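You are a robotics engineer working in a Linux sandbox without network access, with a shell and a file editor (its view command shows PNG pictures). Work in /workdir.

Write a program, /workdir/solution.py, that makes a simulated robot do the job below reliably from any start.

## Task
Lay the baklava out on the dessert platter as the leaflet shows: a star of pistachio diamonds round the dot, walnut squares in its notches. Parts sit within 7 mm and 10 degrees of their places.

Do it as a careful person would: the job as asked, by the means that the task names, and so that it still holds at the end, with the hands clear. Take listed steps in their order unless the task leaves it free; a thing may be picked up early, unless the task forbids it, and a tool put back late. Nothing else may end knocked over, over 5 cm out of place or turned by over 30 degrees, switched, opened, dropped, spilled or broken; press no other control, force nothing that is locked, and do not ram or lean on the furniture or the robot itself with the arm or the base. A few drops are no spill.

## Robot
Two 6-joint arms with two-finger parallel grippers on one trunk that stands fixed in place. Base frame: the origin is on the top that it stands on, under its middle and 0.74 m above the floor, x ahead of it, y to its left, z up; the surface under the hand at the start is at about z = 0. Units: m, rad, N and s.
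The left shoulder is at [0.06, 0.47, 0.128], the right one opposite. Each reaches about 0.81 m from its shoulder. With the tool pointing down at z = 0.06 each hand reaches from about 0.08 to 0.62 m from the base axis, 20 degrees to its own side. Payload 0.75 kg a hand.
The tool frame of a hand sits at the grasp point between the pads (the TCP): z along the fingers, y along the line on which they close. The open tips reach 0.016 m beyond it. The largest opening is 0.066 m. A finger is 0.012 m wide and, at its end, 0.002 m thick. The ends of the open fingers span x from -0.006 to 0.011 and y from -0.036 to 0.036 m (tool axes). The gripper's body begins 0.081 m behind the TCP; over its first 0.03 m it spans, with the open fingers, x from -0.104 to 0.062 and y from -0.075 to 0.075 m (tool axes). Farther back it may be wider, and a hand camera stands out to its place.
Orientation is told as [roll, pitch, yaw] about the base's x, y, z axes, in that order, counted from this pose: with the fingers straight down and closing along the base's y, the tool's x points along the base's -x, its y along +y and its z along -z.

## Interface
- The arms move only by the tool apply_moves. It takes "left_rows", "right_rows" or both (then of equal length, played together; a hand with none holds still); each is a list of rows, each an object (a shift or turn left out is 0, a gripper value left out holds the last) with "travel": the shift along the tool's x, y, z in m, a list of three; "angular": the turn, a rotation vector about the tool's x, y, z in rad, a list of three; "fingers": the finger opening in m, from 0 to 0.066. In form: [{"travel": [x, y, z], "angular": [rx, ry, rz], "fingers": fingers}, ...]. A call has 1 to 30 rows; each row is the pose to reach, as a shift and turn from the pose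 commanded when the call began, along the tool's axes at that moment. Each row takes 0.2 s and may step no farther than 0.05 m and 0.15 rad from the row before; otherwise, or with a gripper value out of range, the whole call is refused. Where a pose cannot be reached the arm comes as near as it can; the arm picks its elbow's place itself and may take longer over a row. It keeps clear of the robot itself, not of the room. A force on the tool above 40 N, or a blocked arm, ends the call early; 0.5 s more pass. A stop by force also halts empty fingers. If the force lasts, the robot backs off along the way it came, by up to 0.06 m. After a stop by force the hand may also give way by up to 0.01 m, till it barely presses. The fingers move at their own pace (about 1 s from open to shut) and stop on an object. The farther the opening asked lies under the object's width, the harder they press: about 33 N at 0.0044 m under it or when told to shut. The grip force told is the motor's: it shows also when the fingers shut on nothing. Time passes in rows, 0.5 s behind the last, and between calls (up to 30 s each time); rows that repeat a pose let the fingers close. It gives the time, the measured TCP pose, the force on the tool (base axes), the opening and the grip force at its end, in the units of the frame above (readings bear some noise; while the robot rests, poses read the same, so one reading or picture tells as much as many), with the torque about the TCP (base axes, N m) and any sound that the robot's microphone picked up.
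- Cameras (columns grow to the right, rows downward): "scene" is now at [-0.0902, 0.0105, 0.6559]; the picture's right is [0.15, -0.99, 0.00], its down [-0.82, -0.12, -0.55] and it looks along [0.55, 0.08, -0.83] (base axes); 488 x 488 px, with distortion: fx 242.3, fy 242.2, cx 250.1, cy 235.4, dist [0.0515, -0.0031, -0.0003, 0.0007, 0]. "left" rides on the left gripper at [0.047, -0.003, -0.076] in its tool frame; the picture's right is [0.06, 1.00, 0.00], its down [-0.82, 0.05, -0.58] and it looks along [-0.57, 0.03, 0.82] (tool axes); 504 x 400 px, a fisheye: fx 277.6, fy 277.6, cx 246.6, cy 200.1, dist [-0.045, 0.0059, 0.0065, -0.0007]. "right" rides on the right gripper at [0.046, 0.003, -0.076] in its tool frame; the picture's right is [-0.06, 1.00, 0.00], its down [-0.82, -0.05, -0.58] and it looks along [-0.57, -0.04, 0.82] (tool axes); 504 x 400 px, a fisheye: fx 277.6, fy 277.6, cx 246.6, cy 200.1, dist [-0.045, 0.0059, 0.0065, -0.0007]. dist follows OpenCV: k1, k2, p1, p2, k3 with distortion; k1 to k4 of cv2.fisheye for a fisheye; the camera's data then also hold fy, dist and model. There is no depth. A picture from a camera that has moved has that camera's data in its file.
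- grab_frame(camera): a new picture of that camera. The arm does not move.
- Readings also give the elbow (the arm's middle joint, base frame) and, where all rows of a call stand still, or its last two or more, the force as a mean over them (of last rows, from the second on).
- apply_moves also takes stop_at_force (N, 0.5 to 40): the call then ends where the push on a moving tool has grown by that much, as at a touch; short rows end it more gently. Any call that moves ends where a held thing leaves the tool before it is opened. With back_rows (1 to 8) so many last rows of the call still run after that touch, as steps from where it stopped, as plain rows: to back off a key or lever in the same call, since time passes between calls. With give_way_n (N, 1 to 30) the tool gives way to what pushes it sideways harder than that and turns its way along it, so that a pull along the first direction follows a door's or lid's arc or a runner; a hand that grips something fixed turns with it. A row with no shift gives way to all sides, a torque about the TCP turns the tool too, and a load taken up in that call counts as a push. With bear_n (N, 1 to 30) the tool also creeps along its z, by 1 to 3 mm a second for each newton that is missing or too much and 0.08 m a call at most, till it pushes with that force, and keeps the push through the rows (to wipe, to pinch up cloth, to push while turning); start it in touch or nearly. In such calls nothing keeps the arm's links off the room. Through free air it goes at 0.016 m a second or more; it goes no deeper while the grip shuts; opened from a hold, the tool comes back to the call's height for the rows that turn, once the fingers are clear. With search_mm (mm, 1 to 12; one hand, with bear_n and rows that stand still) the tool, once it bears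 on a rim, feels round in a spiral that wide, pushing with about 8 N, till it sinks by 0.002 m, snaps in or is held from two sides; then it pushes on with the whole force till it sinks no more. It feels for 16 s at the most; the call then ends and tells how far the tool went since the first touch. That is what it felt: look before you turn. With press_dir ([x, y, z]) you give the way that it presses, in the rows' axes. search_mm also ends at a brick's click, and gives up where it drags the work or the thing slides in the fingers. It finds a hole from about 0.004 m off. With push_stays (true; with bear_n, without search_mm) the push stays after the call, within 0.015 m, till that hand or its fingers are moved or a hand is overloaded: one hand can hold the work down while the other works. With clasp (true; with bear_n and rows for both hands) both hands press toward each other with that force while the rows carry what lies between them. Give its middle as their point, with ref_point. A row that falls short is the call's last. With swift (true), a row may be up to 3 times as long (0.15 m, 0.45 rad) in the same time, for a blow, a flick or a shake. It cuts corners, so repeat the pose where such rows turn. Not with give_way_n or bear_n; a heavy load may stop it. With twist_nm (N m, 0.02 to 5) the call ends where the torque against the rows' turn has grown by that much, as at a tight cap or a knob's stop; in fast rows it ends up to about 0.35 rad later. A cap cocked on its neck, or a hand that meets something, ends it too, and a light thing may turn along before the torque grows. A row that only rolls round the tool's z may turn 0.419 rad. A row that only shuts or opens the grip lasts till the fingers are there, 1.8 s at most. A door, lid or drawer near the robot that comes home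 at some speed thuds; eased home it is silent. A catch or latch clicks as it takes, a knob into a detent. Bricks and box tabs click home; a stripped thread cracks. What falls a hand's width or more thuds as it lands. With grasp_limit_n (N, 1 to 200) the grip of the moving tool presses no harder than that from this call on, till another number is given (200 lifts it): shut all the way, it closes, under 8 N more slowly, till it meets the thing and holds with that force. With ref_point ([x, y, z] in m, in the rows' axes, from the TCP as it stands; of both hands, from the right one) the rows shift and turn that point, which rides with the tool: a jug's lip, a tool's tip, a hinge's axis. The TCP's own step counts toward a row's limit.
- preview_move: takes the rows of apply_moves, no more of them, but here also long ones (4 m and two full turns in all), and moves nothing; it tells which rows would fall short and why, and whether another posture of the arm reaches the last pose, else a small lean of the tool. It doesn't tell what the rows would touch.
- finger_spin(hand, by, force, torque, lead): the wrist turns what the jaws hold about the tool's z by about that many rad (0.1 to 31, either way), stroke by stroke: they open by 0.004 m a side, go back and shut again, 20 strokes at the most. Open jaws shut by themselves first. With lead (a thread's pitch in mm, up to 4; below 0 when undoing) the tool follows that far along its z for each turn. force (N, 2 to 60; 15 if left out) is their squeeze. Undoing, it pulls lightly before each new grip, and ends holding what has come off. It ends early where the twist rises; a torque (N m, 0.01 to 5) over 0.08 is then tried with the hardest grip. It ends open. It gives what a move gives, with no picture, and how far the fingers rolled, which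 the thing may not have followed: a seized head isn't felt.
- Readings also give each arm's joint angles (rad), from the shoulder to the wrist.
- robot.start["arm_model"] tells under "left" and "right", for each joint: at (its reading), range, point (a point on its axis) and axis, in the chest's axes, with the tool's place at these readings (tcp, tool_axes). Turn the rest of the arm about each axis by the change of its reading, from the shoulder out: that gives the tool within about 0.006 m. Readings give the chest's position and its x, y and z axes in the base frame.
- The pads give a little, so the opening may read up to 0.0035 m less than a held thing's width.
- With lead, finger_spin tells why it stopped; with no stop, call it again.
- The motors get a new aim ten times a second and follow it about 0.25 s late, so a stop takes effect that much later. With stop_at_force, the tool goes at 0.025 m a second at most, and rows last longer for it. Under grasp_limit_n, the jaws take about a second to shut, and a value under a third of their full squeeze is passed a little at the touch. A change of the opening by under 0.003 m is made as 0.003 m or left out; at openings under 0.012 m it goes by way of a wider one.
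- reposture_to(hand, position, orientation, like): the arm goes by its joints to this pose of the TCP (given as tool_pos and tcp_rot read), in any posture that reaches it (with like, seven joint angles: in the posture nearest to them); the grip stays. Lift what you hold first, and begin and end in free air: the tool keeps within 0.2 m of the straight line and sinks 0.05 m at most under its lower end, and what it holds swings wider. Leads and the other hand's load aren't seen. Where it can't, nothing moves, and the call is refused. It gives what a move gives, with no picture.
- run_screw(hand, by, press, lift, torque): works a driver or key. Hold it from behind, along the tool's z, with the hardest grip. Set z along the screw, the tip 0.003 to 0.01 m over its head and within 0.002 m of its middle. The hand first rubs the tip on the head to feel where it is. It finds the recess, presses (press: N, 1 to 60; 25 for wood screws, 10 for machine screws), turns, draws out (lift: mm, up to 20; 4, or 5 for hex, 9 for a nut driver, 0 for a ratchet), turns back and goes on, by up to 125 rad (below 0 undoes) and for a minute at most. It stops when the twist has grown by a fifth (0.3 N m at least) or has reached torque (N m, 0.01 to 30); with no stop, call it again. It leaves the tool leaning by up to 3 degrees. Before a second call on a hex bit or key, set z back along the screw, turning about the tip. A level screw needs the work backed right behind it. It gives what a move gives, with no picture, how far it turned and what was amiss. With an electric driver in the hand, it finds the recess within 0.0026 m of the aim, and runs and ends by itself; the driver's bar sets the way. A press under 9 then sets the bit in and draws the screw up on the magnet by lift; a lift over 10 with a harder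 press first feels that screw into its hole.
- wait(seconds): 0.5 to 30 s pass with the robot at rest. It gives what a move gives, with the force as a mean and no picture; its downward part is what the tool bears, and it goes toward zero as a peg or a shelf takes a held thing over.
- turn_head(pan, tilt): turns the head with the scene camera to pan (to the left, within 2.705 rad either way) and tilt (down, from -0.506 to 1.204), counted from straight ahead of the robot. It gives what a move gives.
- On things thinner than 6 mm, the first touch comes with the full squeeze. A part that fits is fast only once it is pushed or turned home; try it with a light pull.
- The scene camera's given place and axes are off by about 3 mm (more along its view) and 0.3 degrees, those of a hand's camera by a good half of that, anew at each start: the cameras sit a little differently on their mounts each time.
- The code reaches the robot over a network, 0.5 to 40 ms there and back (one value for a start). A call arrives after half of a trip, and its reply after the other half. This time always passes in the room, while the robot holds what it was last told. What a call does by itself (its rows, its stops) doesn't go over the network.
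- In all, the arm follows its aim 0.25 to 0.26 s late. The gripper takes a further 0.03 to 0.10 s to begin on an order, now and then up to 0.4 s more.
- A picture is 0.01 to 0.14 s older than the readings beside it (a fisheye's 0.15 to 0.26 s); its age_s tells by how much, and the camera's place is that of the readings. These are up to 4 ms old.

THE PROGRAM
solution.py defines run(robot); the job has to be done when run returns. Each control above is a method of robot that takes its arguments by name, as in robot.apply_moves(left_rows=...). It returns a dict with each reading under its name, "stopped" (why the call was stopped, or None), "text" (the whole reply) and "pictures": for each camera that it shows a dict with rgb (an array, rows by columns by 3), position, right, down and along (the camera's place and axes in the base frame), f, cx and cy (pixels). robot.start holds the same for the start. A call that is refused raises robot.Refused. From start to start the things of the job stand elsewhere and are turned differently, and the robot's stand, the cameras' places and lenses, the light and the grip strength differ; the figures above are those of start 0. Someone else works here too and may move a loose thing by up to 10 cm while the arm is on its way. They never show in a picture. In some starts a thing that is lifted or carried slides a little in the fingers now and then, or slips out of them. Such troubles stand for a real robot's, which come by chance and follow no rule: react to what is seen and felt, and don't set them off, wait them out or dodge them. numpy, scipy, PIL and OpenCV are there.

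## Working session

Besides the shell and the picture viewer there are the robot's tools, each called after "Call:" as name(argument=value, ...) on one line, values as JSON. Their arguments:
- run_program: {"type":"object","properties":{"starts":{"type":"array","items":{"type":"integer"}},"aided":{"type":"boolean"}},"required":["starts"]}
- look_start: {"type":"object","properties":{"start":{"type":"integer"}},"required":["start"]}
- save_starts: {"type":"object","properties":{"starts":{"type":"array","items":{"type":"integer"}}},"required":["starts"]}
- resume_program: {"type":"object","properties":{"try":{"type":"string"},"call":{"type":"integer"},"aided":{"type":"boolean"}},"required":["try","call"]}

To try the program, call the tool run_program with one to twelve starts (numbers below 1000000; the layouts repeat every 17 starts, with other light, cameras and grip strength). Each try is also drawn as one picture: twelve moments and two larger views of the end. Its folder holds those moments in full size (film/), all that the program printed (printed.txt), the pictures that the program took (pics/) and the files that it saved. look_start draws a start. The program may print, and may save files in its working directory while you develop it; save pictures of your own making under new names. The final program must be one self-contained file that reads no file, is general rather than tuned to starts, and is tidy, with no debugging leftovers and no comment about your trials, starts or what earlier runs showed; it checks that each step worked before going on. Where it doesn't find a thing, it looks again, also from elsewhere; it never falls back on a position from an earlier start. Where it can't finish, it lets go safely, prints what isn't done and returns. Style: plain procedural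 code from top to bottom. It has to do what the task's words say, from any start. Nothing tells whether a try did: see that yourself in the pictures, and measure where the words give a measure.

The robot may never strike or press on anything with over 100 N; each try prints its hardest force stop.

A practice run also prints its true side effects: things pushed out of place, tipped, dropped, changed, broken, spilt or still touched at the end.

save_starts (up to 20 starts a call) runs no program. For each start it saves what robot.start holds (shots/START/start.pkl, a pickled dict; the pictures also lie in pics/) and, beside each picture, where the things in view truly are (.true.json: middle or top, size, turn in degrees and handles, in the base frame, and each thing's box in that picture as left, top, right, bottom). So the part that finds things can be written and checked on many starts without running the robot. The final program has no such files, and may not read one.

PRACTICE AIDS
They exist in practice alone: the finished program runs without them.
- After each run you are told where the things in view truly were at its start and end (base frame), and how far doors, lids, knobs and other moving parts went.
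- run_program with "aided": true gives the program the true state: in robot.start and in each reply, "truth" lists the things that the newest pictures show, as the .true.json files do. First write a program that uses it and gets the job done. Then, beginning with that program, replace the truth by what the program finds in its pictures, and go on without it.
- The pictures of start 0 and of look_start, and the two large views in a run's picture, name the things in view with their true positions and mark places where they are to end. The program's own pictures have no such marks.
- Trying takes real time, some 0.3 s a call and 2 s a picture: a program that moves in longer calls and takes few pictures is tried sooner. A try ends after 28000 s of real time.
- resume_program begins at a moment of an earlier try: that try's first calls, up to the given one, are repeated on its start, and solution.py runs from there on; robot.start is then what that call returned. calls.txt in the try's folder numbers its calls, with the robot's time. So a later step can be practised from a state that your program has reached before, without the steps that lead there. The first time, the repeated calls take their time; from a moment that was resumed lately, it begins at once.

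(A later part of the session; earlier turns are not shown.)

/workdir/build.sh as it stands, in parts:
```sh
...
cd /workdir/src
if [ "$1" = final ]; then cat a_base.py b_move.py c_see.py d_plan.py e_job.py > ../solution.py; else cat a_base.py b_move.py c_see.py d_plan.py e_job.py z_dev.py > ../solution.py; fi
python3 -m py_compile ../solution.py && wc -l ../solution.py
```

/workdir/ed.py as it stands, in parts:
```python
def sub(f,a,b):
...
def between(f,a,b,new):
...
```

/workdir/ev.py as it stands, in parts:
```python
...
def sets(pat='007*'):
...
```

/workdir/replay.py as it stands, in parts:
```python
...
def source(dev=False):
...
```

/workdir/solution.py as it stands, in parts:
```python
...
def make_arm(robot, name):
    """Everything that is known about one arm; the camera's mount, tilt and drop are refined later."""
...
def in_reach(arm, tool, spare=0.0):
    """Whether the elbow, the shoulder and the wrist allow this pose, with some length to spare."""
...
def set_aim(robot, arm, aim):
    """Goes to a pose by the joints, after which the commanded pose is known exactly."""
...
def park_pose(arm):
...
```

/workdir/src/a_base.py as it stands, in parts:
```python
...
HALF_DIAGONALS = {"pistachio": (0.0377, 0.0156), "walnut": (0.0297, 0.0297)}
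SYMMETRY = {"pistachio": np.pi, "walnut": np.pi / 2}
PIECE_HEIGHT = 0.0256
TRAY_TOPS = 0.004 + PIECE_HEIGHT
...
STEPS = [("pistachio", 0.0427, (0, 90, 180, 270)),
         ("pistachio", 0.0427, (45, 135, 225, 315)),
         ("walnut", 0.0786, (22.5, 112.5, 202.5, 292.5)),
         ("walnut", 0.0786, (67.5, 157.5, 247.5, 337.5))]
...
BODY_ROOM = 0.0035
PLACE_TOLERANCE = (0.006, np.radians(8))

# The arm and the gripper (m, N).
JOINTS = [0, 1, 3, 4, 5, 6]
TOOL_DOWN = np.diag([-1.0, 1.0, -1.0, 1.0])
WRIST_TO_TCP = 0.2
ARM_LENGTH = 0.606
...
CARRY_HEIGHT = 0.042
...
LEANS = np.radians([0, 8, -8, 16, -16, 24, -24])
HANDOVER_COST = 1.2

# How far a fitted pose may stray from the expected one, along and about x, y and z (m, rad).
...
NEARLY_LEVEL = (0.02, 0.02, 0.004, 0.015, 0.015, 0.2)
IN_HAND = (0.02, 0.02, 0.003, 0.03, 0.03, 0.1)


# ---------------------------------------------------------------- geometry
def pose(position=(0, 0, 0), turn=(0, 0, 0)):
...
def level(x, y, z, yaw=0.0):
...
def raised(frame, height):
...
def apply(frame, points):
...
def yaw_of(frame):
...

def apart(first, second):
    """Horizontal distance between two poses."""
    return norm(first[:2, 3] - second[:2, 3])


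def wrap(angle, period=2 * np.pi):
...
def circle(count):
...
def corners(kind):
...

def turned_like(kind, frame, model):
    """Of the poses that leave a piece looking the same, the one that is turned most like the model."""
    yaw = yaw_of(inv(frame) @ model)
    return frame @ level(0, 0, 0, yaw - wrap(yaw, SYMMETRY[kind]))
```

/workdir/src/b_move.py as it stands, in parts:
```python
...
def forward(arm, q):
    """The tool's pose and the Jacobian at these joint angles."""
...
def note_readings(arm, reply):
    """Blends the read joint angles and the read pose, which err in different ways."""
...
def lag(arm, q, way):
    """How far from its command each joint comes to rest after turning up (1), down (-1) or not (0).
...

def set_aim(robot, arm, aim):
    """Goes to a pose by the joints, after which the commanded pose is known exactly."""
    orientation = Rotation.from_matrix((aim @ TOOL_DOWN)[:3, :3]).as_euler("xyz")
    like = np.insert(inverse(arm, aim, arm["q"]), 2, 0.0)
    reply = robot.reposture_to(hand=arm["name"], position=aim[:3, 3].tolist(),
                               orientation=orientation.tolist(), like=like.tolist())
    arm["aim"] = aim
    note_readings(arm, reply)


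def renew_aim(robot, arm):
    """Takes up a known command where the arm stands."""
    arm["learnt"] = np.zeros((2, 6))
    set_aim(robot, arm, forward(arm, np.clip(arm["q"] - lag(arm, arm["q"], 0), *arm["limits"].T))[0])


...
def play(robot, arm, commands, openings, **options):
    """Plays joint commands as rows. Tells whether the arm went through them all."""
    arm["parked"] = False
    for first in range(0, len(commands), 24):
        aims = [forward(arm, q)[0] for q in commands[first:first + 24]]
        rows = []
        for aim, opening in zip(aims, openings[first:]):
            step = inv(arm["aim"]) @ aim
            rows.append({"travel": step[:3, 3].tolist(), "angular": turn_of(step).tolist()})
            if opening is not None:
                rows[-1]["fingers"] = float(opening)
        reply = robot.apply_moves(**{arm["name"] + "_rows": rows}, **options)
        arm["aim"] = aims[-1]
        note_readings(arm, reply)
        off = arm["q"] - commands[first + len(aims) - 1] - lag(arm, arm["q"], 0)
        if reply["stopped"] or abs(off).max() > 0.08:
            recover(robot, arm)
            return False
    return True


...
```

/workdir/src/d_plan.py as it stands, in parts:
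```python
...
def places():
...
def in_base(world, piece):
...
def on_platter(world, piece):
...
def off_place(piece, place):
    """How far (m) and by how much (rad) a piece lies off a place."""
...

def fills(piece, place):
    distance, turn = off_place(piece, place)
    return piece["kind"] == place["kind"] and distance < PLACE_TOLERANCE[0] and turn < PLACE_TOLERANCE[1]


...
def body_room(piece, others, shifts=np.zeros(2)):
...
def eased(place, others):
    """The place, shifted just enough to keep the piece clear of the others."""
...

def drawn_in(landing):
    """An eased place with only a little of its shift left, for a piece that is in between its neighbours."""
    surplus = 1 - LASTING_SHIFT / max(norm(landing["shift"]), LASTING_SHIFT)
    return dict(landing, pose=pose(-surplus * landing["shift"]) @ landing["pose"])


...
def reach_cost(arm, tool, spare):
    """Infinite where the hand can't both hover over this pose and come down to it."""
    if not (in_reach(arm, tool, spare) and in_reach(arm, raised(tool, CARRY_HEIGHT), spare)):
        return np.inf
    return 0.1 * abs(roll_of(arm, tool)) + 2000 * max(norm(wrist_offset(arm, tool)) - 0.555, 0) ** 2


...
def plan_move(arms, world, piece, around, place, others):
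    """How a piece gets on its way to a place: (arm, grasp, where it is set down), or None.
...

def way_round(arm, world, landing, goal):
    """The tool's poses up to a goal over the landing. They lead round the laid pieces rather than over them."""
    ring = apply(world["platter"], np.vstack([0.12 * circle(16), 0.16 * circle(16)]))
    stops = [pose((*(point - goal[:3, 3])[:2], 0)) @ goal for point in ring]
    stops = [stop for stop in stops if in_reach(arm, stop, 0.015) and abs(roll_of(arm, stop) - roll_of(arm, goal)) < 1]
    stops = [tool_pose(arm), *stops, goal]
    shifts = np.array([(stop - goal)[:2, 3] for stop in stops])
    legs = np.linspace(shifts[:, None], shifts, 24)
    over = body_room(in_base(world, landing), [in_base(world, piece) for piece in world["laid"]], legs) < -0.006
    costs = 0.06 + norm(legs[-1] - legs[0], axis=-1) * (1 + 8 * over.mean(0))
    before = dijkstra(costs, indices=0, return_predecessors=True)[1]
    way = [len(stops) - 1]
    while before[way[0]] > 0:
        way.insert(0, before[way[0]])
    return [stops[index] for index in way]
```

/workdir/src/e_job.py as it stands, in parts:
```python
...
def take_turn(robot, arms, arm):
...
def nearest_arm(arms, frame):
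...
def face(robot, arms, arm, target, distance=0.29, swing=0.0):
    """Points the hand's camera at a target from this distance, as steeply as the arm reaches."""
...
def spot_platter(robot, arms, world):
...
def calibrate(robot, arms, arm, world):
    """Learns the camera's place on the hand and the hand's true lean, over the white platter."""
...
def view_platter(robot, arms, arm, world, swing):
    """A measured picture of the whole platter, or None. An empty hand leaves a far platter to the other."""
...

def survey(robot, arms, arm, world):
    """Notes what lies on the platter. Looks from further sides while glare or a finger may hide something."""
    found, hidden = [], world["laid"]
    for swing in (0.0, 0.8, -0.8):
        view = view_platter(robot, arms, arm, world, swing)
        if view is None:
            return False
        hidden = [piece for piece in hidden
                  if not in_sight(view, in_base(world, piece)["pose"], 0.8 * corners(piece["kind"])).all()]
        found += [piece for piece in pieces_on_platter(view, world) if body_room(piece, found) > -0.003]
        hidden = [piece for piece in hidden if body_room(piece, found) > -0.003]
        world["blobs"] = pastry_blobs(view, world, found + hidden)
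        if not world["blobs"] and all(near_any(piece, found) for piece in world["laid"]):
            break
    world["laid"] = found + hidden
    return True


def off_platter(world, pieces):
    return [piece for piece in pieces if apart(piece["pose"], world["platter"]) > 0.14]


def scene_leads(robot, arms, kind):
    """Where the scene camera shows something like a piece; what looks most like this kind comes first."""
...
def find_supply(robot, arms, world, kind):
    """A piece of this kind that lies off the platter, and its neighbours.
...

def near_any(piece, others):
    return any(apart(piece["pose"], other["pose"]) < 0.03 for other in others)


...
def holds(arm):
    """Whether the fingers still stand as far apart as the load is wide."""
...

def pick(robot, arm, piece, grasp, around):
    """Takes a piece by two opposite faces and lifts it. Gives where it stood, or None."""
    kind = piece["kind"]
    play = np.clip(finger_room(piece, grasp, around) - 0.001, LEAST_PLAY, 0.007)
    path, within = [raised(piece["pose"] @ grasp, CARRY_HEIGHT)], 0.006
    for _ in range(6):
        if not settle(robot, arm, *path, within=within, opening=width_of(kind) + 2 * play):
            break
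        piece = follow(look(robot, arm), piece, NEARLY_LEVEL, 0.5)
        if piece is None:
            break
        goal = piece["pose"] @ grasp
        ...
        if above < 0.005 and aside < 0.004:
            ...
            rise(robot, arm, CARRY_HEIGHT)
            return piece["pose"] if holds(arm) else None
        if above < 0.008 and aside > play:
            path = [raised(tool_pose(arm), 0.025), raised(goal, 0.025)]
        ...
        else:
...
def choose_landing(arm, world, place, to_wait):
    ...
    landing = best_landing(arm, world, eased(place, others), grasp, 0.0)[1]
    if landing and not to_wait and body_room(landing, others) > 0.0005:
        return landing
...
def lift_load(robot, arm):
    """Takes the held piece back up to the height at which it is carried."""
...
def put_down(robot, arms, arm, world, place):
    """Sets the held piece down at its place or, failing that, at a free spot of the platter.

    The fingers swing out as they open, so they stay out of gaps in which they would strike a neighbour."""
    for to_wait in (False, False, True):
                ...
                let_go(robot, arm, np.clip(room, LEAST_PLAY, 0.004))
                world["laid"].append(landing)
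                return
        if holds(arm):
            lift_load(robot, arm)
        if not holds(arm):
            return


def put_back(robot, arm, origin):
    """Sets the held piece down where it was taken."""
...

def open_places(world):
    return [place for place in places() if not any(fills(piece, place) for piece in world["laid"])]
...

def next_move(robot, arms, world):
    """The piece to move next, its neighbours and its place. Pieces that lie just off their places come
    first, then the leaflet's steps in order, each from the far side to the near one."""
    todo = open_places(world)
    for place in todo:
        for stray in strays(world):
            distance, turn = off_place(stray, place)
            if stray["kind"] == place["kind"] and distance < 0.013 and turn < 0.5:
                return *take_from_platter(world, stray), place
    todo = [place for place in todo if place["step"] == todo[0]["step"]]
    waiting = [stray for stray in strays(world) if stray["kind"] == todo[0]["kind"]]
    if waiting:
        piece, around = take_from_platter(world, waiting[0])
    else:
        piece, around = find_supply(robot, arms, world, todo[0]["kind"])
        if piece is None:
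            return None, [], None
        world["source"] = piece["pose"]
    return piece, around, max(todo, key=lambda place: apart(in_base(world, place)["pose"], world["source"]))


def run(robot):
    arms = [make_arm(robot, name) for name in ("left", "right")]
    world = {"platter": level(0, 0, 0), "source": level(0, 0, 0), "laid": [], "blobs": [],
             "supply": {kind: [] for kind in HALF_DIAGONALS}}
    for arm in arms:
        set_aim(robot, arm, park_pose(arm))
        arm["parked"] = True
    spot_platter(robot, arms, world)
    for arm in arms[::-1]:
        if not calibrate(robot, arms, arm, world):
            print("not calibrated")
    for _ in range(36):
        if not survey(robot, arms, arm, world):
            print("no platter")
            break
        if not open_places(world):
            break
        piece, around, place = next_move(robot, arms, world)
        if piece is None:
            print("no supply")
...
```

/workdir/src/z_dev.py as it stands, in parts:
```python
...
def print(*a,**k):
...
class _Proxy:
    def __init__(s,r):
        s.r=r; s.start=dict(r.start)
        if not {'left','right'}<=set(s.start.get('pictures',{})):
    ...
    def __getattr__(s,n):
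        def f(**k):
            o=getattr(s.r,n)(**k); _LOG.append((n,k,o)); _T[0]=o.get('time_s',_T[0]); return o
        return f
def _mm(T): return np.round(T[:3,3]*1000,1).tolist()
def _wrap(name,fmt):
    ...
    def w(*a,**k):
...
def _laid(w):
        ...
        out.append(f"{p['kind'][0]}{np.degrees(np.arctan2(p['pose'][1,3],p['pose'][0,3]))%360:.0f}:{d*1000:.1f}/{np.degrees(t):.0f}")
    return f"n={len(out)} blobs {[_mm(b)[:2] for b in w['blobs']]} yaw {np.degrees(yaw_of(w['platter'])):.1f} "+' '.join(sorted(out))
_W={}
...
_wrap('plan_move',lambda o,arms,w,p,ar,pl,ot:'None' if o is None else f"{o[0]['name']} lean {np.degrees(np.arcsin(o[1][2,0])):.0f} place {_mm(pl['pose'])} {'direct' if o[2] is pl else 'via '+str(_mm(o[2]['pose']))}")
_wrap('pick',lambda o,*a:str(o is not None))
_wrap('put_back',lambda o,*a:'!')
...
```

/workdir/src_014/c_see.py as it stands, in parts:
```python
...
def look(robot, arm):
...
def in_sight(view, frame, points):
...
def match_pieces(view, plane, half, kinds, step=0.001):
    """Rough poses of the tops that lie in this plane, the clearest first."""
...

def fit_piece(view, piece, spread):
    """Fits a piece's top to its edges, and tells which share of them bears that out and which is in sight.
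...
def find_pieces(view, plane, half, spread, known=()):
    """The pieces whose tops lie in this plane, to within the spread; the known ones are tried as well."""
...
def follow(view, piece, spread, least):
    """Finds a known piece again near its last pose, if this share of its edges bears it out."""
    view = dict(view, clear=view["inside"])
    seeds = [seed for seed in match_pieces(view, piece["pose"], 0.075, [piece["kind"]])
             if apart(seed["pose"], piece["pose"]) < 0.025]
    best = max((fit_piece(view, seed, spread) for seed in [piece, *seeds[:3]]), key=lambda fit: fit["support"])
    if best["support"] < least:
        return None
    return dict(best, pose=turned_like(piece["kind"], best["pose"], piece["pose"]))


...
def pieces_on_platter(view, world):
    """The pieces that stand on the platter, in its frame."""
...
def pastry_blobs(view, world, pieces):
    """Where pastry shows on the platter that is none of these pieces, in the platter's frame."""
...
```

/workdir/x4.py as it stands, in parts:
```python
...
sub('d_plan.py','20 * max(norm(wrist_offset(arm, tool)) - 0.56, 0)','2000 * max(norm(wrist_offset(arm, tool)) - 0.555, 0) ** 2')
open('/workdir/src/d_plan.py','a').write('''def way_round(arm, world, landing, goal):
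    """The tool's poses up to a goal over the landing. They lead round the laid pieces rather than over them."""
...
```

View /workdir/start0/pics/000_scene.png

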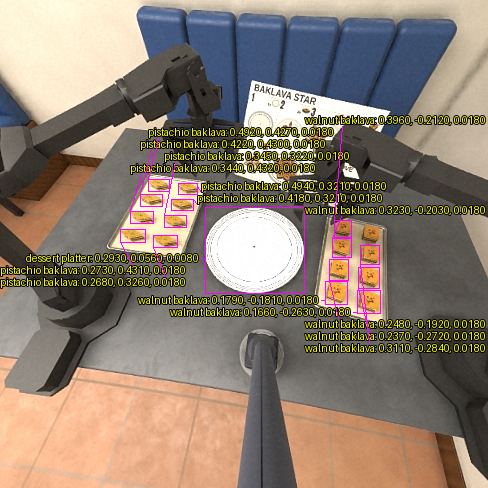

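```bash
cd /workdir && cat replay.py | head -40; cat > e8.py <<'E'
from ev import *
exec(source())
for pat in ('014_start5','017*','018*'):
  for v in sets(pat):
    if not v['truth']: continue
    for t in v['truth']:
        if 'bakl' in t['name'] and (3<t['tilt'] or 0.045<t['centre'][2]<0.052) and v['arm']['opening']>0.05:
            c=np.array(t['centre']); d=norm(v['view']['eye'][:3,3]-c)
            if d<0.25 or not in_sight(v['view'],level(*c+[0,0,0.012]),circle(8)*0.025).all(): continue
            F=[f for f in find_pieces(v['view'],level(*c[:2],TRAY_TOPS),0.1,NEARLY_LEVEL) if norm(f['pose'][:2,3]-c[:2])<0.03]
            print(v['run'],v['i'],t['name'][0],'z',c[2],'tilt',t['tilt'],f'd {d:.2f}',[(f['kind'][0],round(f['support'],2),round(f['shown'],2),np.round((apply(f['pose'],(0,0,-0.0116))-c)*1000).astype(int).tolist()) for f in F])
E
python3 e8.py 2>&1 | sed 's/np.float64//g' | head -60
python3 - <<'E'
import glob,re,numpy as np
S=[]
for f in glob.glob('/workdir/runs/014*/events.txt'):
    L=open(f).read().split('\n'); first=False
    for l in L:
        if ' plan_move' in l: first=True
        if first and ' follow ' in l:
            first=False
            m=re.search(r's (\S+)',l); S.append((float(m.group(1)) if m else 0,f[-22:-11],l.split()[0]))
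S.sort(); print(len(S),S[:14], np.percentile([s[0] for s in S],[10,25,50]))
E
```

```text
"""replay.py RUN : runs the present source against the logged replies (as long as the calls are of the same kind)."""
import pickle,sys,cv2,numpy as np
def load(run):
    D=pickle.load(open(f'/workdir/runs/{run}/log.pkl','rb'))
    for n,k,o in D['log']:
        for p in o.get('pictures',{}).values():
            if p['rgb'].ndim<3: p['rgb']=cv2.imdecode(p['rgb'],1)
    return D
def source(dev=False):
    return ''.join(open(f'/workdir/src/{n}.py').read() for n in ('a_base','b_move','c_see','d_plan','e_job')+(('z_dev',) if dev else ()))
class Fake:
    def __init__(s,D): s.start=D['start']; s.log=D['log']; s.i=0
    def __getattr__(s,n):
        def f(**k):
            m,_,o=s.log[s.i]; s.i+=1
            if m!=n: raise RuntimeError(f'call {s.i}: wanted {n}, log has {m}')
            return o
        return f
if __name__=='__main__':
    g={'_REPLAY':'/workdir/v/events.txt'}; exec(compile(source(True),'solution.py','exec'),g); g['run'](Fake(load(sys.argv[1])))
014_start5 299 w z 0.022 tilt 11 d 0.34 [('w', (0.95), (1.0), [-7, -10, 7])]
014_start5 314 w z 0.022 tilt 11 d 0.30 [('w', (0.95), (1.0), [-6, 1, 7])]
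014_start5 347 w z 0.023 tilt 13 d 0.35 [('w', (0.98), (1.0), [-12, -1, 11])]
014_start5 390 w z 0.023 tilt 13 d 0.30 [('w', (1.0), (1.0), [-7, 2, 9])]
014_start5 402 w z 0.022 tilt 11 d 0.33 [('w', (0.92), (1.0), [-7, -3, 6])]
014_start5 452 w z 0.022 tilt 11 d 0.30 [('w', (0.98), (1.0), [-6, 2, 6])]
017_start1 50 w z 0.03 tilt 89 d 0.27 []
017_start1 57 w z 0.023 tilt 22 d 0.32 [('w', (0.95), (1.0), [0, -9, 13])]
017_start1 79 w z 0.03 tilt 88 d 0.39 [('p', (0.77), (1.0), [-2, -4, -16])]
017_start1 79 w z 0.023 tilt 22 d 0.30 []
017_start1 79 w z 0.029 tilt 90 d 0.32 [('p', (0.77), (1.0), [-10, -4, -11])]
017_start1 81 w z 0.023 tilt 22 d 0.35 [('w', (1.0), (1.0), [-2, -5, 6])]
017_start1 81 w z 0.029 tilt 90 d 0.41 []
017_start1 97 w z 0.023 tilt 22 d 0.34 [('p', (0.92), (1.0), [7, -26, -11])]
017_start1 99 w z 0.03 tilt 88 d 0.29 [('w', (0.72), (1.0), [-3, -6, 7])]
017_start1 106 w z 0.023 tilt 22 d 0.35 [('w', (0.91), (1.0), [0, -2, 5])]
017_start1 126 w z 0.03 tilt 87 d 0.29 [('w', (0.77), (1.0), [-8, 8, 4])]
017_start1 128 w z 0.023 tilt 22 d 0.35 [('w', (0.94), (1.0), [0, -11, 11])]
017_start1 142 w z 0.03 tilt 87 d 0.32 []
017_start1 147 w z 0.023 tilt 22 d 0.26 [('w', (0.8), (1.0), [-16, 7, 4])]
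017_start1 151 w z 0.03 tilt 87 d 0.49 [('p', (0.89), (1.0), [-20, 1, -8])]
017_start1 151 w z 0.023 tilt 22 d 0.37 [('w', (0.72), (1.0), [-2, 8, -2])]
017_start1 153 w z 0.03 tilt 87 d 0.38 []
017_start1 153 w z 0.049 tilt 0 d 0.36 [('w', (0.91), (1.0), [-5, 16, -46])]
017_start1 153 w z 0.029 tilt 90 d 0.26 [('w', (0.83), (1.0), [-6, -26, -8])]
017_start1 173 w z 0.049 tilt 0 d 0.40 [('w', (0.98), (1.0), [-2, 12, -8])]
017_start1 173 w z 0.03 tilt 87 d 0.49 [('p', (0.86), (1.0), [11, 17, -9])]
017_start1 173 w z 0.023 tilt 22 d 0.36 [('w', (0.73), (1.0), [-2, 6, -1])]
017_start1 195 w z 0.049 tilt 0 d 0.25 [('w', (0.91), (1.0), [-3, 7, -6])]
017_start1 195 w z 0.049 tilt 0 d 0.25 []
017_start1 197 w z 0.049 tilt 0 d 0.25 []
017_start1 197 w z 0.03 tilt 87 d 0.29 []
017_start1 197 w z 0.049 tilt 0 d 0.28 []
017_start1 197 w z 0.029 tilt 90 d 0.27 []
017_start1 199 w z 0.049 tilt 0 d 0.25 []
017_start1 199 w z 0.03 tilt 87 d 0.32 [('w', (0.81), (1.0), [-16, 9, -6])]
017_start1 199 w z 0.023 tilt 22 d 0.33 [('w', (0.72), (1.0), [-6, 11, 2])]
017_start1 199 w z 0.029 tilt 90 d 0.26 []
018_start1 61 p z 0.015 tilt 90 d 0.35 [('w', (0.8), (1.0), [-18, 3, -1])]
018_start1 77 p z 0.015 tilt 90 d 0.27 [('p', (0.84), (1.0), [-4, -18, 0])]
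018_start1 91 p z 0.015 tilt 90 d 0.30 [('w', (0.7), (1.0), [14, -5, -4])]
018_start1 109 p z 0.015 tilt 90 d 0.38 [('p', (0.81), (1.0), [-2, 2, 0])]
018_start1 137 p z 0.022 tilt 90 d 0.26 []
018_start1 137 p z 0.049 tilt 0 d 0.27 [('p', (0.75), (1.0), [5, -13, -14])]
018_start1 139 p z 0.015 tilt 90 d 0.30 [('p', (0.77), (1.0), [4, -14, 3])]
018_start1 139 p z 0.022 tilt 90 d 0.26 []
018_start1 139 p z 0.049 tilt 0 d 0.26 [('p', (0.94), (1.0), [2, -4, -4])]
018_start1 141 p z 0.022 tilt 90 d 0.28 []
018_start1 141 p z 0.049 tilt 0 d 0.27 [('p', (0.83), (1.0), [-3, -7, -7])]
134 [(0, '/014_start3', '75'), (0, '014_start16', '441'), (0.67, '/014_start5', '392'), (0.75, '/014_start5', '316'), (0.75, '/014_start5', '454'), (0.94, '/014_start3', '245'), (0.95, '/014_start3', '308'), (0.95, '/014_start8', '126'), (0.95, '/014_start8', '217'), (0.95, '/014_start8', '316'), (0.95, '/014_start8', '36'), (0.95, '/014_start8', '79'), (0.97, '/014_start3', '185'), (0.97, '/014_start3', '367')] [0.97 1.   1.  ]
```

```bash
cd /workdir && grep -c 'blobs \[\[' runs/014*/events.txt runs/013*/events.txt; cat > edit1.py <<'E'
from ed import *
sub('a_base.py','''IN_HAND = (0.02, 0.02, 0.003, 0.03, 0.03, 0.1)
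''','''IN_HAND = (0.02, 0.02, 0.003, 0.03, 0.03, 0.1)
ASKEW = (0.02, 0.02, 0.01, 0.25, 0.25, 0.2)
''')
sub('a_base.py','''HANDOVER_COST = 1.2
''','''MOST_TILT = np.radians(32)
HANDOVER_COST = 1.2
''')
sub('a_base.py','''def apart(first, second):''','''def tilt_of(frame):
    """By how much a pose's z axis leans from the vertical."""
    return np.arcsin(min(norm(frame[:2, 2]), 1.0))


def apart(first, second):''')
sub('a_base.py','''def turned_like(''','''def coincide(first, second):
    """Whether two fits are of the same piece, lying the same way."""
    step = inv(first["pose"]) @ second["pose"]
    turn = max(tilt_of(step), abs(wrap(yaw_of(step), SYMMETRY[first["kind"]])))
    return first["kind"] == second["kind"] and norm(step[:3, 3]) < 0.007 and turn < 0.17


def turned_like(''')

sub('c_see.py','''    seeds = [seed for seed in match_pieces(view, piece["pose"], 0.075, [piece["kind"]])
             if apart(seed["pose"], piece["pose"]) < 0.025]
    best = max((fit_piece(view, seed, spread) for seed in [piece, *seeds[:3]]), key=lambda fit: fit["support"])
    if best["support"] < least:
        return None
    return dict(best, pose=turned_like(piece["kind"], best["pose"], piece["pose"]))
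''','''    lower = dict(piece, pose=raised(piece["pose"], -0.004))
    seeds = [piece, *matches_near(view, piece["pose"], [piece["kind"]]), lower]
    best = max((fit_piece(view, seed, spread) for seed in seeds), key=lambda fit: fit["support"])
    if best["support"] < least:
        return None
    return dict(best, pose=turned_like(piece["kind"], best["pose"], piece["pose"]))


def find_askew(view, near, kinds):
    """Fits of tops near a level pose that may lean or lie on other pieces, the best first."""
    planes = [near, raised(near, PIECE_HEIGHT), *(raised(near, 0.003) @ pose(turn=0.35 * way) for way in circle(6))]
    seeds = [seed for plane in planes for seed in matches_near(view, plane, kinds)]
    fits = [fit_piece(view, fit_piece(view, seed, ASKEW), ASKEW) for seed in seeds]
    fits = [fit for fit in fits if fit["support"] > 0.7 and 0.018 < fit["pose"][2, 3] < 0.07]
    return sorted(fits, key=lambda fit: -fit["support"])
''')
sub('c_see.py','''def fit_piece(view''','''def matches_near(view, plane, kinds):
    return [seed for seed in match_pieces(view, plane, 0.075, kinds) if apart(seed["pose"], plane) < 0.03][:3]


def fit_piece(view''')

sub('d_plan.py','''def fills(piece, place):
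    distance, turn = off_place(piece, place)
    return piece["kind"] == place["kind"] and distance < PLACE_TOLERANCE[0] and turn < PLACE_TOLERANCE[1]
''','''def lies_flat(piece):
    """Whether a piece on the platter stands on its floor, neither leaning nor on top of others."""
    return tilt_of(piece["pose"]) < 0.1 and piece["pose"][2, 3] < PIECE_HEIGHT + 0.01


def fills(piece, place):
    distance, turn = off_place(piece, place)
    close = distance < PLACE_TOLERANCE[0] and turn < PLACE_TOLERANCE[1]
    return piece["kind"] == place["kind"] and close and lies_flat(piece)


def open_places(laid):
    return [place for place in places() if not any(fills(piece, place) for piece in laid)]


def strays(laid):
    return [piece for piece in laid if not any(fills(piece, place) for place in places())]


def nearest_place(piece):
    return min((place for place in places() if place["kind"] == piece["kind"]),
               key=lambda place: apart(piece["pose"], place["pose"]))


def without(pieces, piece):
    return [other for other in pieces if not coincide(other, piece)]
''')
sub('d_plan.py','''def drawn_in(landing):''','''def has_room(place, others):
    return body_room(eased(place, others), others) > 0.0005


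def drawn_in(landing):''')
sub('d_plan.py','''    if not (in_reach(arm, tool, spare) and in_reach(arm, raised(tool, CARRY_HEIGHT), spare)):
        return np.inf
''','''    if tilt_of(tool) > MOST_TILT or not all(in_reach(arm, raised(tool, up), spare) for up in (0, CARRY_HEIGHT)):
        return np.inf
''')
between('d_plan.py','def way_round(',None,open('/workdir/src/d_plan.py').read()[open('/workdir/src/d_plan.py').read().index('def way_round('):].rstrip()+'''


def due_places(world):
    """The open places of the leaflet's first unfinished step, from the far side to the near one."""
    todo = open_places(world["laid"])
    return sorted((place for place in todo if place["step"] == todo[0]["step"]),
                  key=lambda place: -apart(in_base(world, place)["pose"], world["source"]))


def move_on_platter(world):
    """The piece on the platter to move before a new one is fetched, and its place; or None.

    First comes a piece that lies askew, then a stray that the step can use, then one that is in the way."""
    laid, due = world["laid"], due_places(world)
    for piece in sorted(laid, key=lambda piece: -piece["pose"][2, 3]):
        if not lies_flat(piece):
            choices = [*due, *open_places(laid), nearest_place(piece)]
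            return piece, next(place for place in choices if place["kind"] == piece["kind"])
    pairs = [(stray, place) for place in due for stray in strays(laid)
             if stray["kind"] == place["kind"] and has_room(place, without(laid, stray))]
    if pairs:
        return min(pairs, key=lambda pair: min(apart(pair[0]["pose"], pair[1]["pose"]), 0.013))
    if any(has_room(place, laid) for place in due):
        return None
    neighbours = [piece for piece in laid if not coincide(nearest_place(piece), due[0])] or laid
    blocker = min(neighbours, key=lambda piece: body_room(piece, due[:1]))
    return blocker, nearest_place(blocker)


''')

between('e_job.py','def survey(','def off_platter(','''def examine(robot, arms, near, kinds, known):
    """A piece near this pose, other than the known ones, however it leans. Two close views must agree on it."""
    target = level(*near[:2, 3], TRAY_TOPS + 0.003)
    arm, earlier = nearest_arm(arms, target), []
    for count, swing in enumerate((0.0, 0.8, -0.8, 1.6, -1.6)):
        if count >= 3 and not earlier:
            break
        if face(robot, arms, arm, target, 0.19, swing):
            fits = [fit for fit in find_askew(look(robot, arm), target, kinds)
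                    if not any(coincide(fit, piece) for piece in known)]
            if fits and any(coincide(fits[0], fit) for fit in earlier):
                return fits[0]
            earlier += fits
    return None


def survey(robot, arms, arm, world):
    """Notes what lies on the platter. Looks from further sides while glare or a finger may hide something,
    and from close by at pastry that fits no level piece; what such pastry may cover is kept in mind."""
    found, hidden = [], world["laid"]
    for swing in (0.0, 0.8, -0.8):
        view = view_platter(robot, arms, arm, world, swing)
        if view is None:
            return False
        hidden = [piece for piece in hidden
                  if not in_sight(view, in_base(world, piece)["pose"], 0.8 * corners(piece["kind"])).all()]
        found += [piece for piece in pieces_on_platter(view, world) if body_room(piece, found) > -0.003]
        hidden = [piece for piece in hidden if body_room(piece, found) > -0.003]
        blobs = pastry_blobs(view, world, found + hidden)
        if not blobs and all(near_any(piece, found) for piece in world["laid"]):
            break
    world["unclear"] = 0
    for blob in blobs:
        known = [in_base(world, piece) for piece in found + world["laid"] if lies_flat(piece)]
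        piece = examine(robot, arms, world["platter"] @ blob, HALF_DIAGONALS, known)
        if piece:
            found = [*without(found, on_platter(world, piece)), on_platter(world, piece)]
        else:
            world["unclear"] += 1
    if blobs:
        standing = [piece for piece in found if piece["pose"][2, 3] < PIECE_HEIGHT + 0.015]
        hidden = [piece for piece in world["laid"] if lies_flat(piece) and body_room(piece, standing) > -0.006]
    world["laid"] = found + hidden
    return True


''')
sub('e_job.py','''def near_any(piece, others):''','''def find_fallen(robot, arms, world, kind):
    """A piece of this kind off the platter that doesn't lie level, as after a fall onto a rim."""
    for lead in off_platter(world, scene_leads(robot, arms, kind))[:4]:
        piece = examine(robot, arms, lead["pose"], [kind], [in_base(world, piece) for piece in world["laid"]])
        if piece:
            return piece
    return None


def near_any(piece, others):''')
sub('e_job.py','''def pick(robot, arm, piece, grasp, around):
    """Takes a piece by two opposite faces and lifts it. Gives where it stood, or None."""''','''def pick(robot, arm, piece, grasp, around, least):
    """Takes a piece by two opposite faces and lifts it. Gives where it stood, or None if it wasn't gripped.

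    At the first look from above, at least this share of its edges must be where they are expected."""''')
sub('e_job.py','''        piece = follow(look(robot, arm), piece, NEARLY_LEVEL, 0.5)
''','''        piece, least = follow(look(robot, arm), piece, NEARLY_LEVEL, least), 0.5
''')
sub('e_job.py','''            return piece["pose"] if holds(arm) else None
''','''            return piece["pose"]
''')
sub('e_job.py','''    if landing and not to_wait and body_room(landing, others) > 0.0005:''','''    if landing and not to_wait and has_room(place, others):''')
sub('e_job.py','''    """Sets the held piece down at its place or, failing that, at a free spot of the platter.

''','''    """Sets the held piece down at its place or, failing that, at a free spot of the platter, and tells if it did.

''')
sub('e_job.py','''                world["laid"].append(landing)
                return
        if holds(arm):
            lift_load(robot, arm)
        if not holds(arm):
            return
''','''                world["laid"].append(landing)
                return True
        if holds(arm):
            lift_load(robot, arm)
        if not holds(arm):
            break
    return False
''')
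between('e_job.py','def open_places(world):',None,'''def next_move(robot, arms, world):
    """The piece to move next (None if none is found), its neighbours and its place."""
    move = move_on_platter(world)
    if move:
        piece, place = move
        return in_base(world, piece), [in_base(world, other) for other in without(world["laid"], piece)], place
    kind = due_places(world)[0]["kind"]
    piece, around = find_supply(robot, arms, world, kind)
    piece = piece or find_fallen(robot, arms, world, kind)
    if piece:
        world["source"] = piece["pose"]
    return piece, around, next(place for place in due_places(world) if has_room(place, world["laid"]))


def move_piece(robot, arms, world, piece, around, place):
    """Takes a piece to its place, or to where the other hand can, and tells if it did.
    A piece that can't be gripped as it was thought to lie is examined from close by."""
    others = without(world["laid"], on_platter(world, piece))
    for least in (0.9, 0.5):
        plan = plan_move(arms, world, piece, around, place, others)
        if plan:
            arm, grasp, landing = plan
            world["arm"] = arm
            take_turn(robot, arms, arm)
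            origin = pick(robot, arm, piece, grasp, around, least)
            if origin is not None:
                world["laid"] = others
                done = holds(arm) and put_down(robot, arms, arm, world, landing)
                if holds(arm):
                    put_back(robot, arm, origin)
                return done
        piece = least > 0.5 and examine(robot, arms, piece["pose"], [piece["kind"]], around)
        if not piece:
            break
    return False


def lay_out(robot, arms, world):
    """Moves piece after piece, looking the platter over each time. Gives why it stopped short, or None."""
    failures = 0
    for _ in range(MOST_MOVES):
        if not survey(robot, arms, world["arm"], world):
            return "the platter can't be found"
        if not open_places(world["laid"]):
            return "some pastry on the platter can't be made out" if world["unclear"] else None
        piece, around, place = next_move(robot, arms, world)
        failures = 0 if piece and move_piece(robot, arms, world, piece, around, place) else failures + 1
        if failures == MOST_FAILURES:
            return f"the next {place['kind']} piece can't be {'moved' if piece else 'found'}"
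    return "the pieces don't stay in their places"


def run(robot):
    arms = [make_arm(robot, name) for name in ("left", "right")]
    world = {"platter": level(0, 0, 0), "source": level(0, 0, 0), "arm": arms[0], "laid": [], "unclear": 0,
             "supply": {kind: [] for kind in HALF_DIAGONALS}}
    for arm in arms:
        set_aim(robot, arm, park_pose(arm))
        arm["parked"] = True
    spot_platter(robot, arms, world)
    if all(calibrate(robot, arms, arm, world) for arm in arms[::-1]):
        trouble = lay_out(robot, arms, world)
    else:
        trouble = "a hand's camera doesn't make out the platter and the fingers"
    take_turn(robot, arms, None)
    if trouble is None:
        print("Done: all 16 pieces lie in their places.")
        return
    print(f"Not done: {trouble}.")
    for step, (kind, _, _) in enumerate(STEPS):
        lacking = sum(place["step"] == step for place in open_places(world["laid"]))
        if lacking:
            print(f"Step {step + 1} of the leaflet still lacks {lacking} {kind} piece(s).")
''')
sub('a_base.py','''PLACE_TOLERANCE = (0.006, np.radians(8))
''','''PLACE_TOLERANCE = (0.006, np.radians(8))

# When to give up: moves in all, and failed moves in a row.
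MOST_MOVES = 60
MOST_FAILURES = 5
''')
sub('z_dev.py','''blobs {[_mm(b)[:2] for b in w['blobs']]}''','''unclear {w['unclear']}''')
sub('z_dev.py','''_wrap('pick',''','''_wrap('examine',lambda o,r,a,n,k,kn:f"at {_mm(n)[:2]} "+('None' if o is None else f"{o['kind']} s {o['support']:.2f} {_mm(o['pose'])} tilt {np.degrees(tilt_of(o['pose'])):.0f}"))
_wrap('find_askew',lambda o,*a:str([(f['kind'][0],round(float(f['support']),2),np.round(_mm(f['pose'])).astype(int).tolist(),round(np.degrees(tilt_of(f['pose'])))) for f in o[:3]]))
_wrap('pastry_blobs',lambda o,*a:str([_mm(b)[:2] for b in o]) if o else None)
_wrap('pick',''')
E
python3 edit1.py && ./build.sh && awk 'length>120' solution.py | head -20 | cut -c1-60; python3 -m pyflakes solution.py 2>/dev/null | head
```

```text
runs/014_start0/events.txt:0
runs/014_start1/events.txt:0
runs/014_start16/events.txt:0
runs/014_start3/events.txt:0
runs/014_start5/events.txt:0
runs/014_start8/events.txt:0
runs/013_start0/events.txt:0
runs/013_start1/events.txt:0
1477 ../solution.py
            s.start.update(r.wait(seconds=0.5)); s.start['pi
    return f"{arm['name']} {o} goal {_mm(goals[-1])} err {np
_wrap('measure_platter',lambda o,arm,v,w,s:f"{arm['name']} {
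_wrap('follow',lambda o,v,p,s,l:'None' if o is None else f"s
        out.append(f"{p['kind'][0]}{np.degrees(np.arctan2(p[
_wrap('plan_move',lambda o,arms,w,p,ar,pl,ot:'None' if o is 
_wrap('examine',lambda o,r,a,n,k,kn:f"at {_mm(n)[:2]} "+('No
_wrap('find_askew',lambda o,*a:str([(f['kind'][0],round(floa
_wrap('hover',lambda o,r,arms,arm,w,pl,tw:'None' if o is Non
        for p in o.get('pictures',{}).values(): p['rgb']=cv2
    print('calls',len(_LOG),'pics',sum(n=='grab_frame' for n
```

```bash
cd /workdir && cat > edit2.py <<'E'
from ed import *
sub('b_move.py','''    reply = robot.reposture_to(hand=arm["name"], position=aim[:3, 3].tolist(),
                               orientation=orientation.tolist(), like=like.tolist())
    arm["aim"] = aim
    note_readings(arm, reply)
''','''    try:
        note_readings(arm, robot.reposture_to(hand=arm["name"], position=aim[:3, 3].tolist(),
                                              orientation=orientation.tolist(), like=like.tolist()))
        arm["aim"] = aim
    except robot.Refused:
        arm["aim"] = resting_aim(arm)
''')
sub('b_move.py','''def set_aim(robot''','''def resting_aim(arm):
    """The command under which the arm rests where it is."""
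    return forward(arm, np.clip(arm["q"] - lag(arm, arm["q"], 0), *arm["limits"].T))[0]


def set_aim(robot''')
sub('b_move.py','''    set_aim(robot, arm, forward(arm, np.clip(arm["q"] - lag(arm, arm["q"], 0), *arm["limits"].T))[0])
''','''    set_aim(robot, arm, resting_aim(arm))
''')
sub('b_move.py','''        reply = robot.apply_moves(**{arm["name"] + "_rows": rows}, **options)
''','''        try:
            reply = robot.apply_moves(**{arm["name"] + "_rows": rows}, **options)
        except robot.Refused:
            return False
''')
sub('e_job.py','''        arm["parked"] = True
''','')
sub('z_dev.py','''s.r=r; s.start=dict(r.start)''','''s.r=r; s.start=dict(r.start); s.Refused=r.Refused''')
sub('z_dev.py','''            o=getattr(s.r,n)(**k); _LOG''','''            try: o=getattr(s.r,n)(**k)
            except s.Refused as e: print('REFUSED',n,str(e)[:200]); raise
            _LOG''')
s=open('replay.py').read().replace("class Fake:\n","class Fake:\n    class Refused(Exception): pass\n"); open('replay.py','w').write(s)
E
python3 edit2.py && ./build.sh && cat p5.py | head -60; grep -n "" runs/018_start1/calls.txt | sed -n '55,60p;128,141p' | cut -c1-120; cat sm.py
```

```text
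1488 ../solution.py

def run(robot):
    arms = [make_arm(robot, name) for name in ("left", "right")]
    world = {"platter": level(0, 0, 0), "source": level(0, 0, 0), "laid": [], "blobs": [],
             "supply": {kind: [] for kind in HALF_DIAGONALS}}
    for arm in arms:
        set_aim(robot, arm, park_pose(arm))
        arm["parked"] = True
    spot_platter(robot, arms, world)
    for arm in arms[::-1]:
        calibrate(robot, arms, arm, world)
    survey(robot, arms, arm, world)
    if len(world["laid"]) >= 8:
        kind, arm = "walnut", arms[1]
        drops = [(0.084, 0, 0), (0.156, 290, 0), (0.068, 247.5, 0), (0.079, 149, 0), (0.074, 202.5, 40), (0.132, 240, 20), (0.07, 315, 45), (0.015, 90, 10)]
    else:
        kind, arm = "pistachio", arms[0]
        drops = [(0.045, 38, 7), (0.153, 100, 90), (0.055, 163, 15), (0.045, 270, 80)]
    for r, a, t in drops:
        place = spot(kind, r, a, t)
        for _ in range(4):
            leads = [p for p in world["supply"][kind] if apart(p["pose"], world["platter"]) > 0.19]
            piece, around = find_supply(robot, arms, world, kind)
            if piece is None: return
            if apart(piece["pose"], world["platter"]) < 0.19:
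                piece = min((p for p in around if p["kind"] == kind and apart(p["pose"], world["platter"]) > 0.19), key=lambda p: apart(p["pose"], world["platter"]))
                around = [p for p in around if p is not piece]
            grasp = best_grasp(arm, world, piece, around, place)[1]
            if grasp is None: break
            take_turn(robot, arms, arm)
            pick(robot, arm, piece, grasp, around)
            if holds(arm): break
        if not holds(arm):
            print("skip", r, a); continue
        landing = best_landing(arm, world, place, arm["load"]["grasp"], 0)[1]
        for _ in range(2):
            settle(robot, arm, tool_for(arm, world, landing, CARRY_HEIGHT + 0.002), within=0.003)
            if holds(arm): check_load(robot, arm, world)
        let_go(robot, arm, 0.008)
        T = _LOG[-1][2]["truth"]; c = in_base(world, landing)["pose"][:3, 3]
        t = min((t for t in T if "bakl" in t["name"] and (t["name"][0] == kind[0])), key=lambda t: norm(np.array(t["centre"][:2]) - c[:2]) - (0.03 if t["tilt"] > 3 or t["centre"][2] > 0.03 else 0))
        print("drop", len(_LOG), r, a, np.round(c, 3), t["centre"], t["yaw"], t["tilt"])
        target = level(*c[:2], 0.033)
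        for swing in (0, 1.3, -1.3):
            if face(robot, arms, nearest_arm(arms, target), target, 0.17, swing):
                look(robot, nearest_arm(arms, target))
    for swing in (0, 0.8, -0.8):
        view_platter(robot, arms, arm, world, swing)
    take_turn(robot, arms, None)
    scene_view(robot, arms)
55:55 96.3 s grab_frame
56:56 98.9 s apply_moves
57:57 98.9 s grab_frame
58:58 100.3 s apply_moves
59:59 101.4 s apply_moves
60:60 103.3 s apply_moves
128:128 222.8 s apply_moves
129:129 227.4 s apply_moves
130:130 227.4 s grab_frame
131:131 230.9 s apply_moves
132:132 230.9 s grab_frame
133:133 236.3 s apply_moves
134:134 237.2 s apply_moves
135:135 237.2 s grab_frame
136:136 241.8 s apply_moves
137:137 244.5 s apply_moves
138:138 244.5 s grab_frame
139:139 249.3 s apply_moves
140:140 249.3 s grab_frame
141:141 252.0 s apply_moves
"""sm.py RUN [from [to]] : one line per cycle"""
import sys,re
a=int(sys.argv[2]) if len(sys.argv)>2 else 0; b=int(sys.argv[3]) if len(sys.argv)>3 else 10**6
out=''; prev={}
for l in open(f'/workdir/runs/{sys.argv[1]}/events.txt'):
    p=l.split(None,2)
    if not p or not p[0].isdigit() or not a<=int(p[0])<=b: continue
    i,n,t=int(p[0]),p[1],(p[2].strip() if len(p)>2 else '')
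    if n=='survey':
        m=re.match(r'(\w+) n=(\d+) blobs (\[.*\]) yaw \S+ ?(.*)',t)
        cur={}
        for x in m[4].split():
            k,v=x.split(':'); cur[(k[0],round(int(k[1:])/22.5)%16)]=(x,float(v.split('/')[0]),int(k[1:]))
        ch=[('+' if k not in prev else '')+v[0] for k,v in cur.items() if k not in prev or abs(prev[k][1]-v[1])>1.3 or abs((prev[k][2]-v[2]+180)%360-180)>2]+['-'+v[0] for k,v in prev.items() if k not in cur]
        prev=cur; print(out+f" | {i} n={m[2]} {' '.join(ch)} {m[3] if m[3]!='[]' else ''}{'' if m[1]=='True' else ' FALSE'}"); out=''
    elif n=='plan_move': out+=' '+re.sub(r'place \[(\S+), (\S+), \S+\]',r'(\1,\2)',t).replace('lean ','').replace(' direct','').replace('left ','L').replace('right ','R').split(' [')[0]
    elif n=='pick': out+=' pick'+('' if t=='True' else ' FAIL')+f'@{i}'
    elif n=='hover': out+=' H'+re.sub(r'shift \[.*\] |body |inger |epth ','',t)
    elif n=='left_to_go': s=' '+t.replace(' ','^'); out+='' if out.endswith(s) else s
    elif n in('slip_in','lower_to_floor','lower_to_tops'): out+='' if t=='True' else f' {n.upper()}_FAIL@{i}'
    elif n=='follow' and t=='None': out+=' nofollow'
    elif n=='measure_platter' and 'False' in t: out+=' noplatter'
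    elif n in('recover','put_back','PRINT'): out+=f' {n.upper()}@{i}'
    elif n=='find_supply' and 'None' in t: out+=' NOSUPPLY'
print(out)
```

```bash
cd /workdir && python3 - <<'E'
s=open('sm.py').read()
s=s.replace(r"r'(\w+) n=(\d+) blobs (\[.*\]) yaw \S+ ?(.*)'",r"r'(\w+) n=(\d+) (?:blobs|unclear) (\[.*\]|\d+) yaw \S+ ?(.*)'").replace("m[3]!='[]'","m[3] not in('[]','0')")
s=s.replace("    elif n=='find_supply'","    elif n=='examine': out+=f' EXAMINE@{i}({t})'\n    elif n=='pastry_blobs': out+=' blob'\n    elif n=='find_supply'")
open('sm.py','w').write(s)
E
```

```text
(no output)
```

Call:
resume_program(try="018_start1", call=141, aided=true)

```text
start 1: the program ran to its end; ended at 754 s after 302 calls; force stops 0; side effects: none; picture: runs/019_start1/film.png
truly, at the start (base frame, m): dessert platter middle [0.292, -0.044, 0.008], turned 89.0 degrees; pistachio baklava middle [0.212, 0.322, 0.018], turned -93.0 degrees; pistachio baklava middle [0.202, 0.217, 0.018], turned -95.0 degrees; pistachio baklava middle [0.283, 0.319, 0.018], turned -98.0 degrees; pistachio baklava middle [0.278, 0.209, 0.018], turned -96.0 degrees; pistachio baklava middle [0.36, 0.314, 0.018], turned -90.0 degrees; pistachio baklava middle [0.351, 0.205, 0.018], turned -94.0 degrees; pistachio baklava middle [0.43, 0.309, 0.018], turned -93.0 degrees; pistachio baklava middle [0.427, 0.203, 0.018], turned -98.0 degrees; walnut baklava middle [0.239, -0.304, 0.018], turned -96.0 degrees; walnut baklava middle [0.235, -0.387, 0.018], turned -98.0 degrees; walnut baklava middle [0.31, -0.308, 0.018], turned -93.0 degrees; walnut baklava middle [0.306, -0.389, 0.018], turned -95.0 degrees; walnut baklava middle [0.385, -0.312, 0.018], turned -97.0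 degrees; walnut baklava middle [0.381, -0.394, 0.018], turned -90.0 degrees; walnut baklava middle [0.459, -0.314, 0.018], turned -90.0 degrees
truly, at the end (base frame, m): dessert platter middle [0.292, -0.044, 0.008], turned 89.0 degrees; pistachio baklava middle [0.324, -0.075, 0.022], turned -45.0 degrees; pistachio baklava middle [0.261, -0.076, 0.022], turned 44.0 degrees; pistachio baklava middle [0.326, -0.016, 0.022], turned 44.0 degrees; pistachio baklava middle [0.335, -0.047, 0.022], turned -3.0 degrees; pistachio baklava middle [0.292, 0.0, 0.022], turned -91.0 degrees; pistachio baklava middle [0.292, -0.089, 0.022], turned -91.0 degrees; pistachio baklava middle [0.262, -0.012, 0.022], turned 134.0 degrees; pistachio baklava middle [0.247, -0.044, 0.022], turned 179.0 degrees; walnut baklava middle [0.367, -0.015, 0.022], turned -22.0 degrees; walnut baklava middle [0.365, -0.077, 0.022], turned -68.0 degrees; walnut baklava middle [0.263, 0.03, 0.022], turned 67.0 degrees; walnut baklava middle [0.324, 0.03, 0.022], turned 22.0 degrees; walnut baklava middle [0.216, -0.077, 0.022], turned -25.0 degrees; walnut baklava middle [0.217, -0.014, 0.022], turned 23.0 degrees; walnut baklava middle [0.321, -0.121, 0.022], turned -24.0 degrees
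Done: all 16 pieces lie in their places.
calls 299 pics 104 sim 754.0 cpu 83 stops []
n=16 unclear 0 yaw -0.6 p135:0.6/1 p180:1.6/0 p227:1.9/1 p271:1.8/1 p317:1.9/2 p355:4.1/1 p40:3.5/0 p90:0.2/0 w112:1.4/0 w160:3.2/1 w205:4.4/1 w21:3.2/0 w250:2.8/0 w292:3.5/0 w336:1.7/0 w67:1.7/0
```

```bash
cd /workdir; python3 sm.py 019_start1 | cut -c1-260; wc -l runs/018_start1/calls.txt runs/017_start1/calls.txt runs/019_start1/calls.txt; cat runs/018_start1/printed.txt | cut -c1-200;  cat runs/017_start1/printed.txt | cut -c1-200
```

```text
 | 12 n=5 +p181:1.8/0 +p271:2.6/0 +p359:1.7/1 +p40:3.7/1 +p91:0.9/0 
 L-16 (30.2,-30.2) pick@24 4.5^40.7 H3.8 f-1 d5.9 1.4^20.1 1.7^14.4 0.8^11.5 | 38 n=6 +p317:1.7/2 
 L8 (-30.2,-30.2) pick@48 1.0^45.0 H3.6 f0 d6.1 0.9^21.4 0.7^11.8 | 62 n=7 +p226:1.4/0 
 L0 (-30.2,30.2) pick@80 0.9^42.1 H4.0 f-0 d6.0 2.1^23.4 0.9^11.1 | 92 n=8 +p134:1.2/0 
 R0 (-30.1,72.6) pick@103 14.4^41.3 0.9^42.3 H4.3 f0 d5.6 0.6^23.4 1.2^12.5 | 118 n=9 +w112:1.0/0 
 R0 (72.6,30.1) pick@126 1.9^40.8 H3.2 f1 d4.9 1.3^20.6 1.1^10.1 | 137 n=10 +w22:2.6/1 
 R0 (-72.6,-30.1) pick@148 2.3^43.2 H4.0 f2 d5.8 0.8^19.0 1.5^7.6 0.9^7.6 0.7^8.2 | 163 n=11 +w204:4.3/1 
 R0 (30.1,-72.6) pick@172 1.7^40.2 H3.8 f-0 d5.1 1.8^19.0 0.9^9.3 | 183 n=12 +w292:3.4/0 
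 R-8 (30.1,72.6) pick@191 1.5^41.4 0.9^41.8 3.5^43.1 1.0^42.0 H5.1 f1 d6.7 0.6^19.9 2.7^10.7 0.5^11.5 | 210 n=13 +w67:2.1/0 
 R0 (-72.6,30.1) pick@219 RECOVER@222 91.0^82.3 RECOVER@226 81.9^114.6 RECOVER@230 83.4^124.6 RECOVER@234 81.6^152.0 RECOVER@238 64.8^110.8 HNone RECOVER@242 63.9^133.4 0.4^41.9 H5.1 f1 d6.3 0.4^21.4 0.9^11.0 | 254 n=14 +w159:3.2/1 
 R0 (-30.1,-72.6) pick@263 1.0^44.2 H3.8 f-1 d7.0 0.1^20.4 1.9^9.7 4.8^11.3 1.2^11.2 | 278 n=15 +w250:2.8/0 
 R0 (72.6,-30.1) pick@286 2.2^40.6 H3.1 f-1 d5.9 1.1^18.5 0.3^9.1 | 298 n=16 +w336:1.7/0 
 PRINT@299
  241 runs/018_start1/calls.txt
  392 runs/017_start1/calls.txt
  443 runs/019_start1/calls.txt
 1076 total
drop 29 0.045 38 [ 0.331 -0.017  0.034] [0.326, -0.016, 0.022] 44.0 0
drop 52 0.153 100 [0.27  0.108 0.034] [0.265, 0.127, 0.015] 10.0 90
drop 74 0.055 163 [ 0.242 -0.028  0.034] [0.233, -0.011, 0.022] 13.0 90
drop 125 0.045 270 [ 0.295 -0.09   0.034] [0.289, -0.087, 0.049] -11.0 0
calls 143 pics 51 sim 468.6 cpu 38 stops []
n=4 blobs [] yaw -2.8 p181:1.9/0 p271:2.6/0 p360:1.1/0 p91:1.0/0
drop 26 0.084 0 [ 0.371 -0.039  0.034] [0.401, -0.025, 0.03] -93.0 89
drop 48 0.156 290 [ 0.339 -0.186  0.034] [0.344, -0.206, 0.023] -23.0 22
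drop 70 0.068 247.5 [ 0.258 -0.1    0.034] [0.239, -0.117, 0.029] -20.0 90
drop 94 0.079 149 [0.216 0.004 0.034] [0.225, -0.003, 0.049] 11.0 0
drop 119 0.074 202.5 [ 0.214 -0.065  0.034] [0.218, -0.052, 0.022] -11.0 0
drop 140 0.132 240 [ 0.217 -0.151  0.034] [0.234, -0.111, 0.029] -10.0 90
drop 164 0.07 315 [ 0.335 -0.089  0.034] [0.339, -0.095, 0.049] -137.0 0
drop 186 0.015 90 [ 0.285 -0.023  0.034] [0.291, -0.031, 0.049] -36.0 0
calls 201 pics 75 sim 661.6 cpu 33 stops []
n=8 blobs [] yaw -0.5 p135:3.2/0 p181:1.7/0 p224:2.2/1 p271:2.4/1 p315:0.7/1 p360:0.7/0 p47:2.0/0 p91:1.0/0
```

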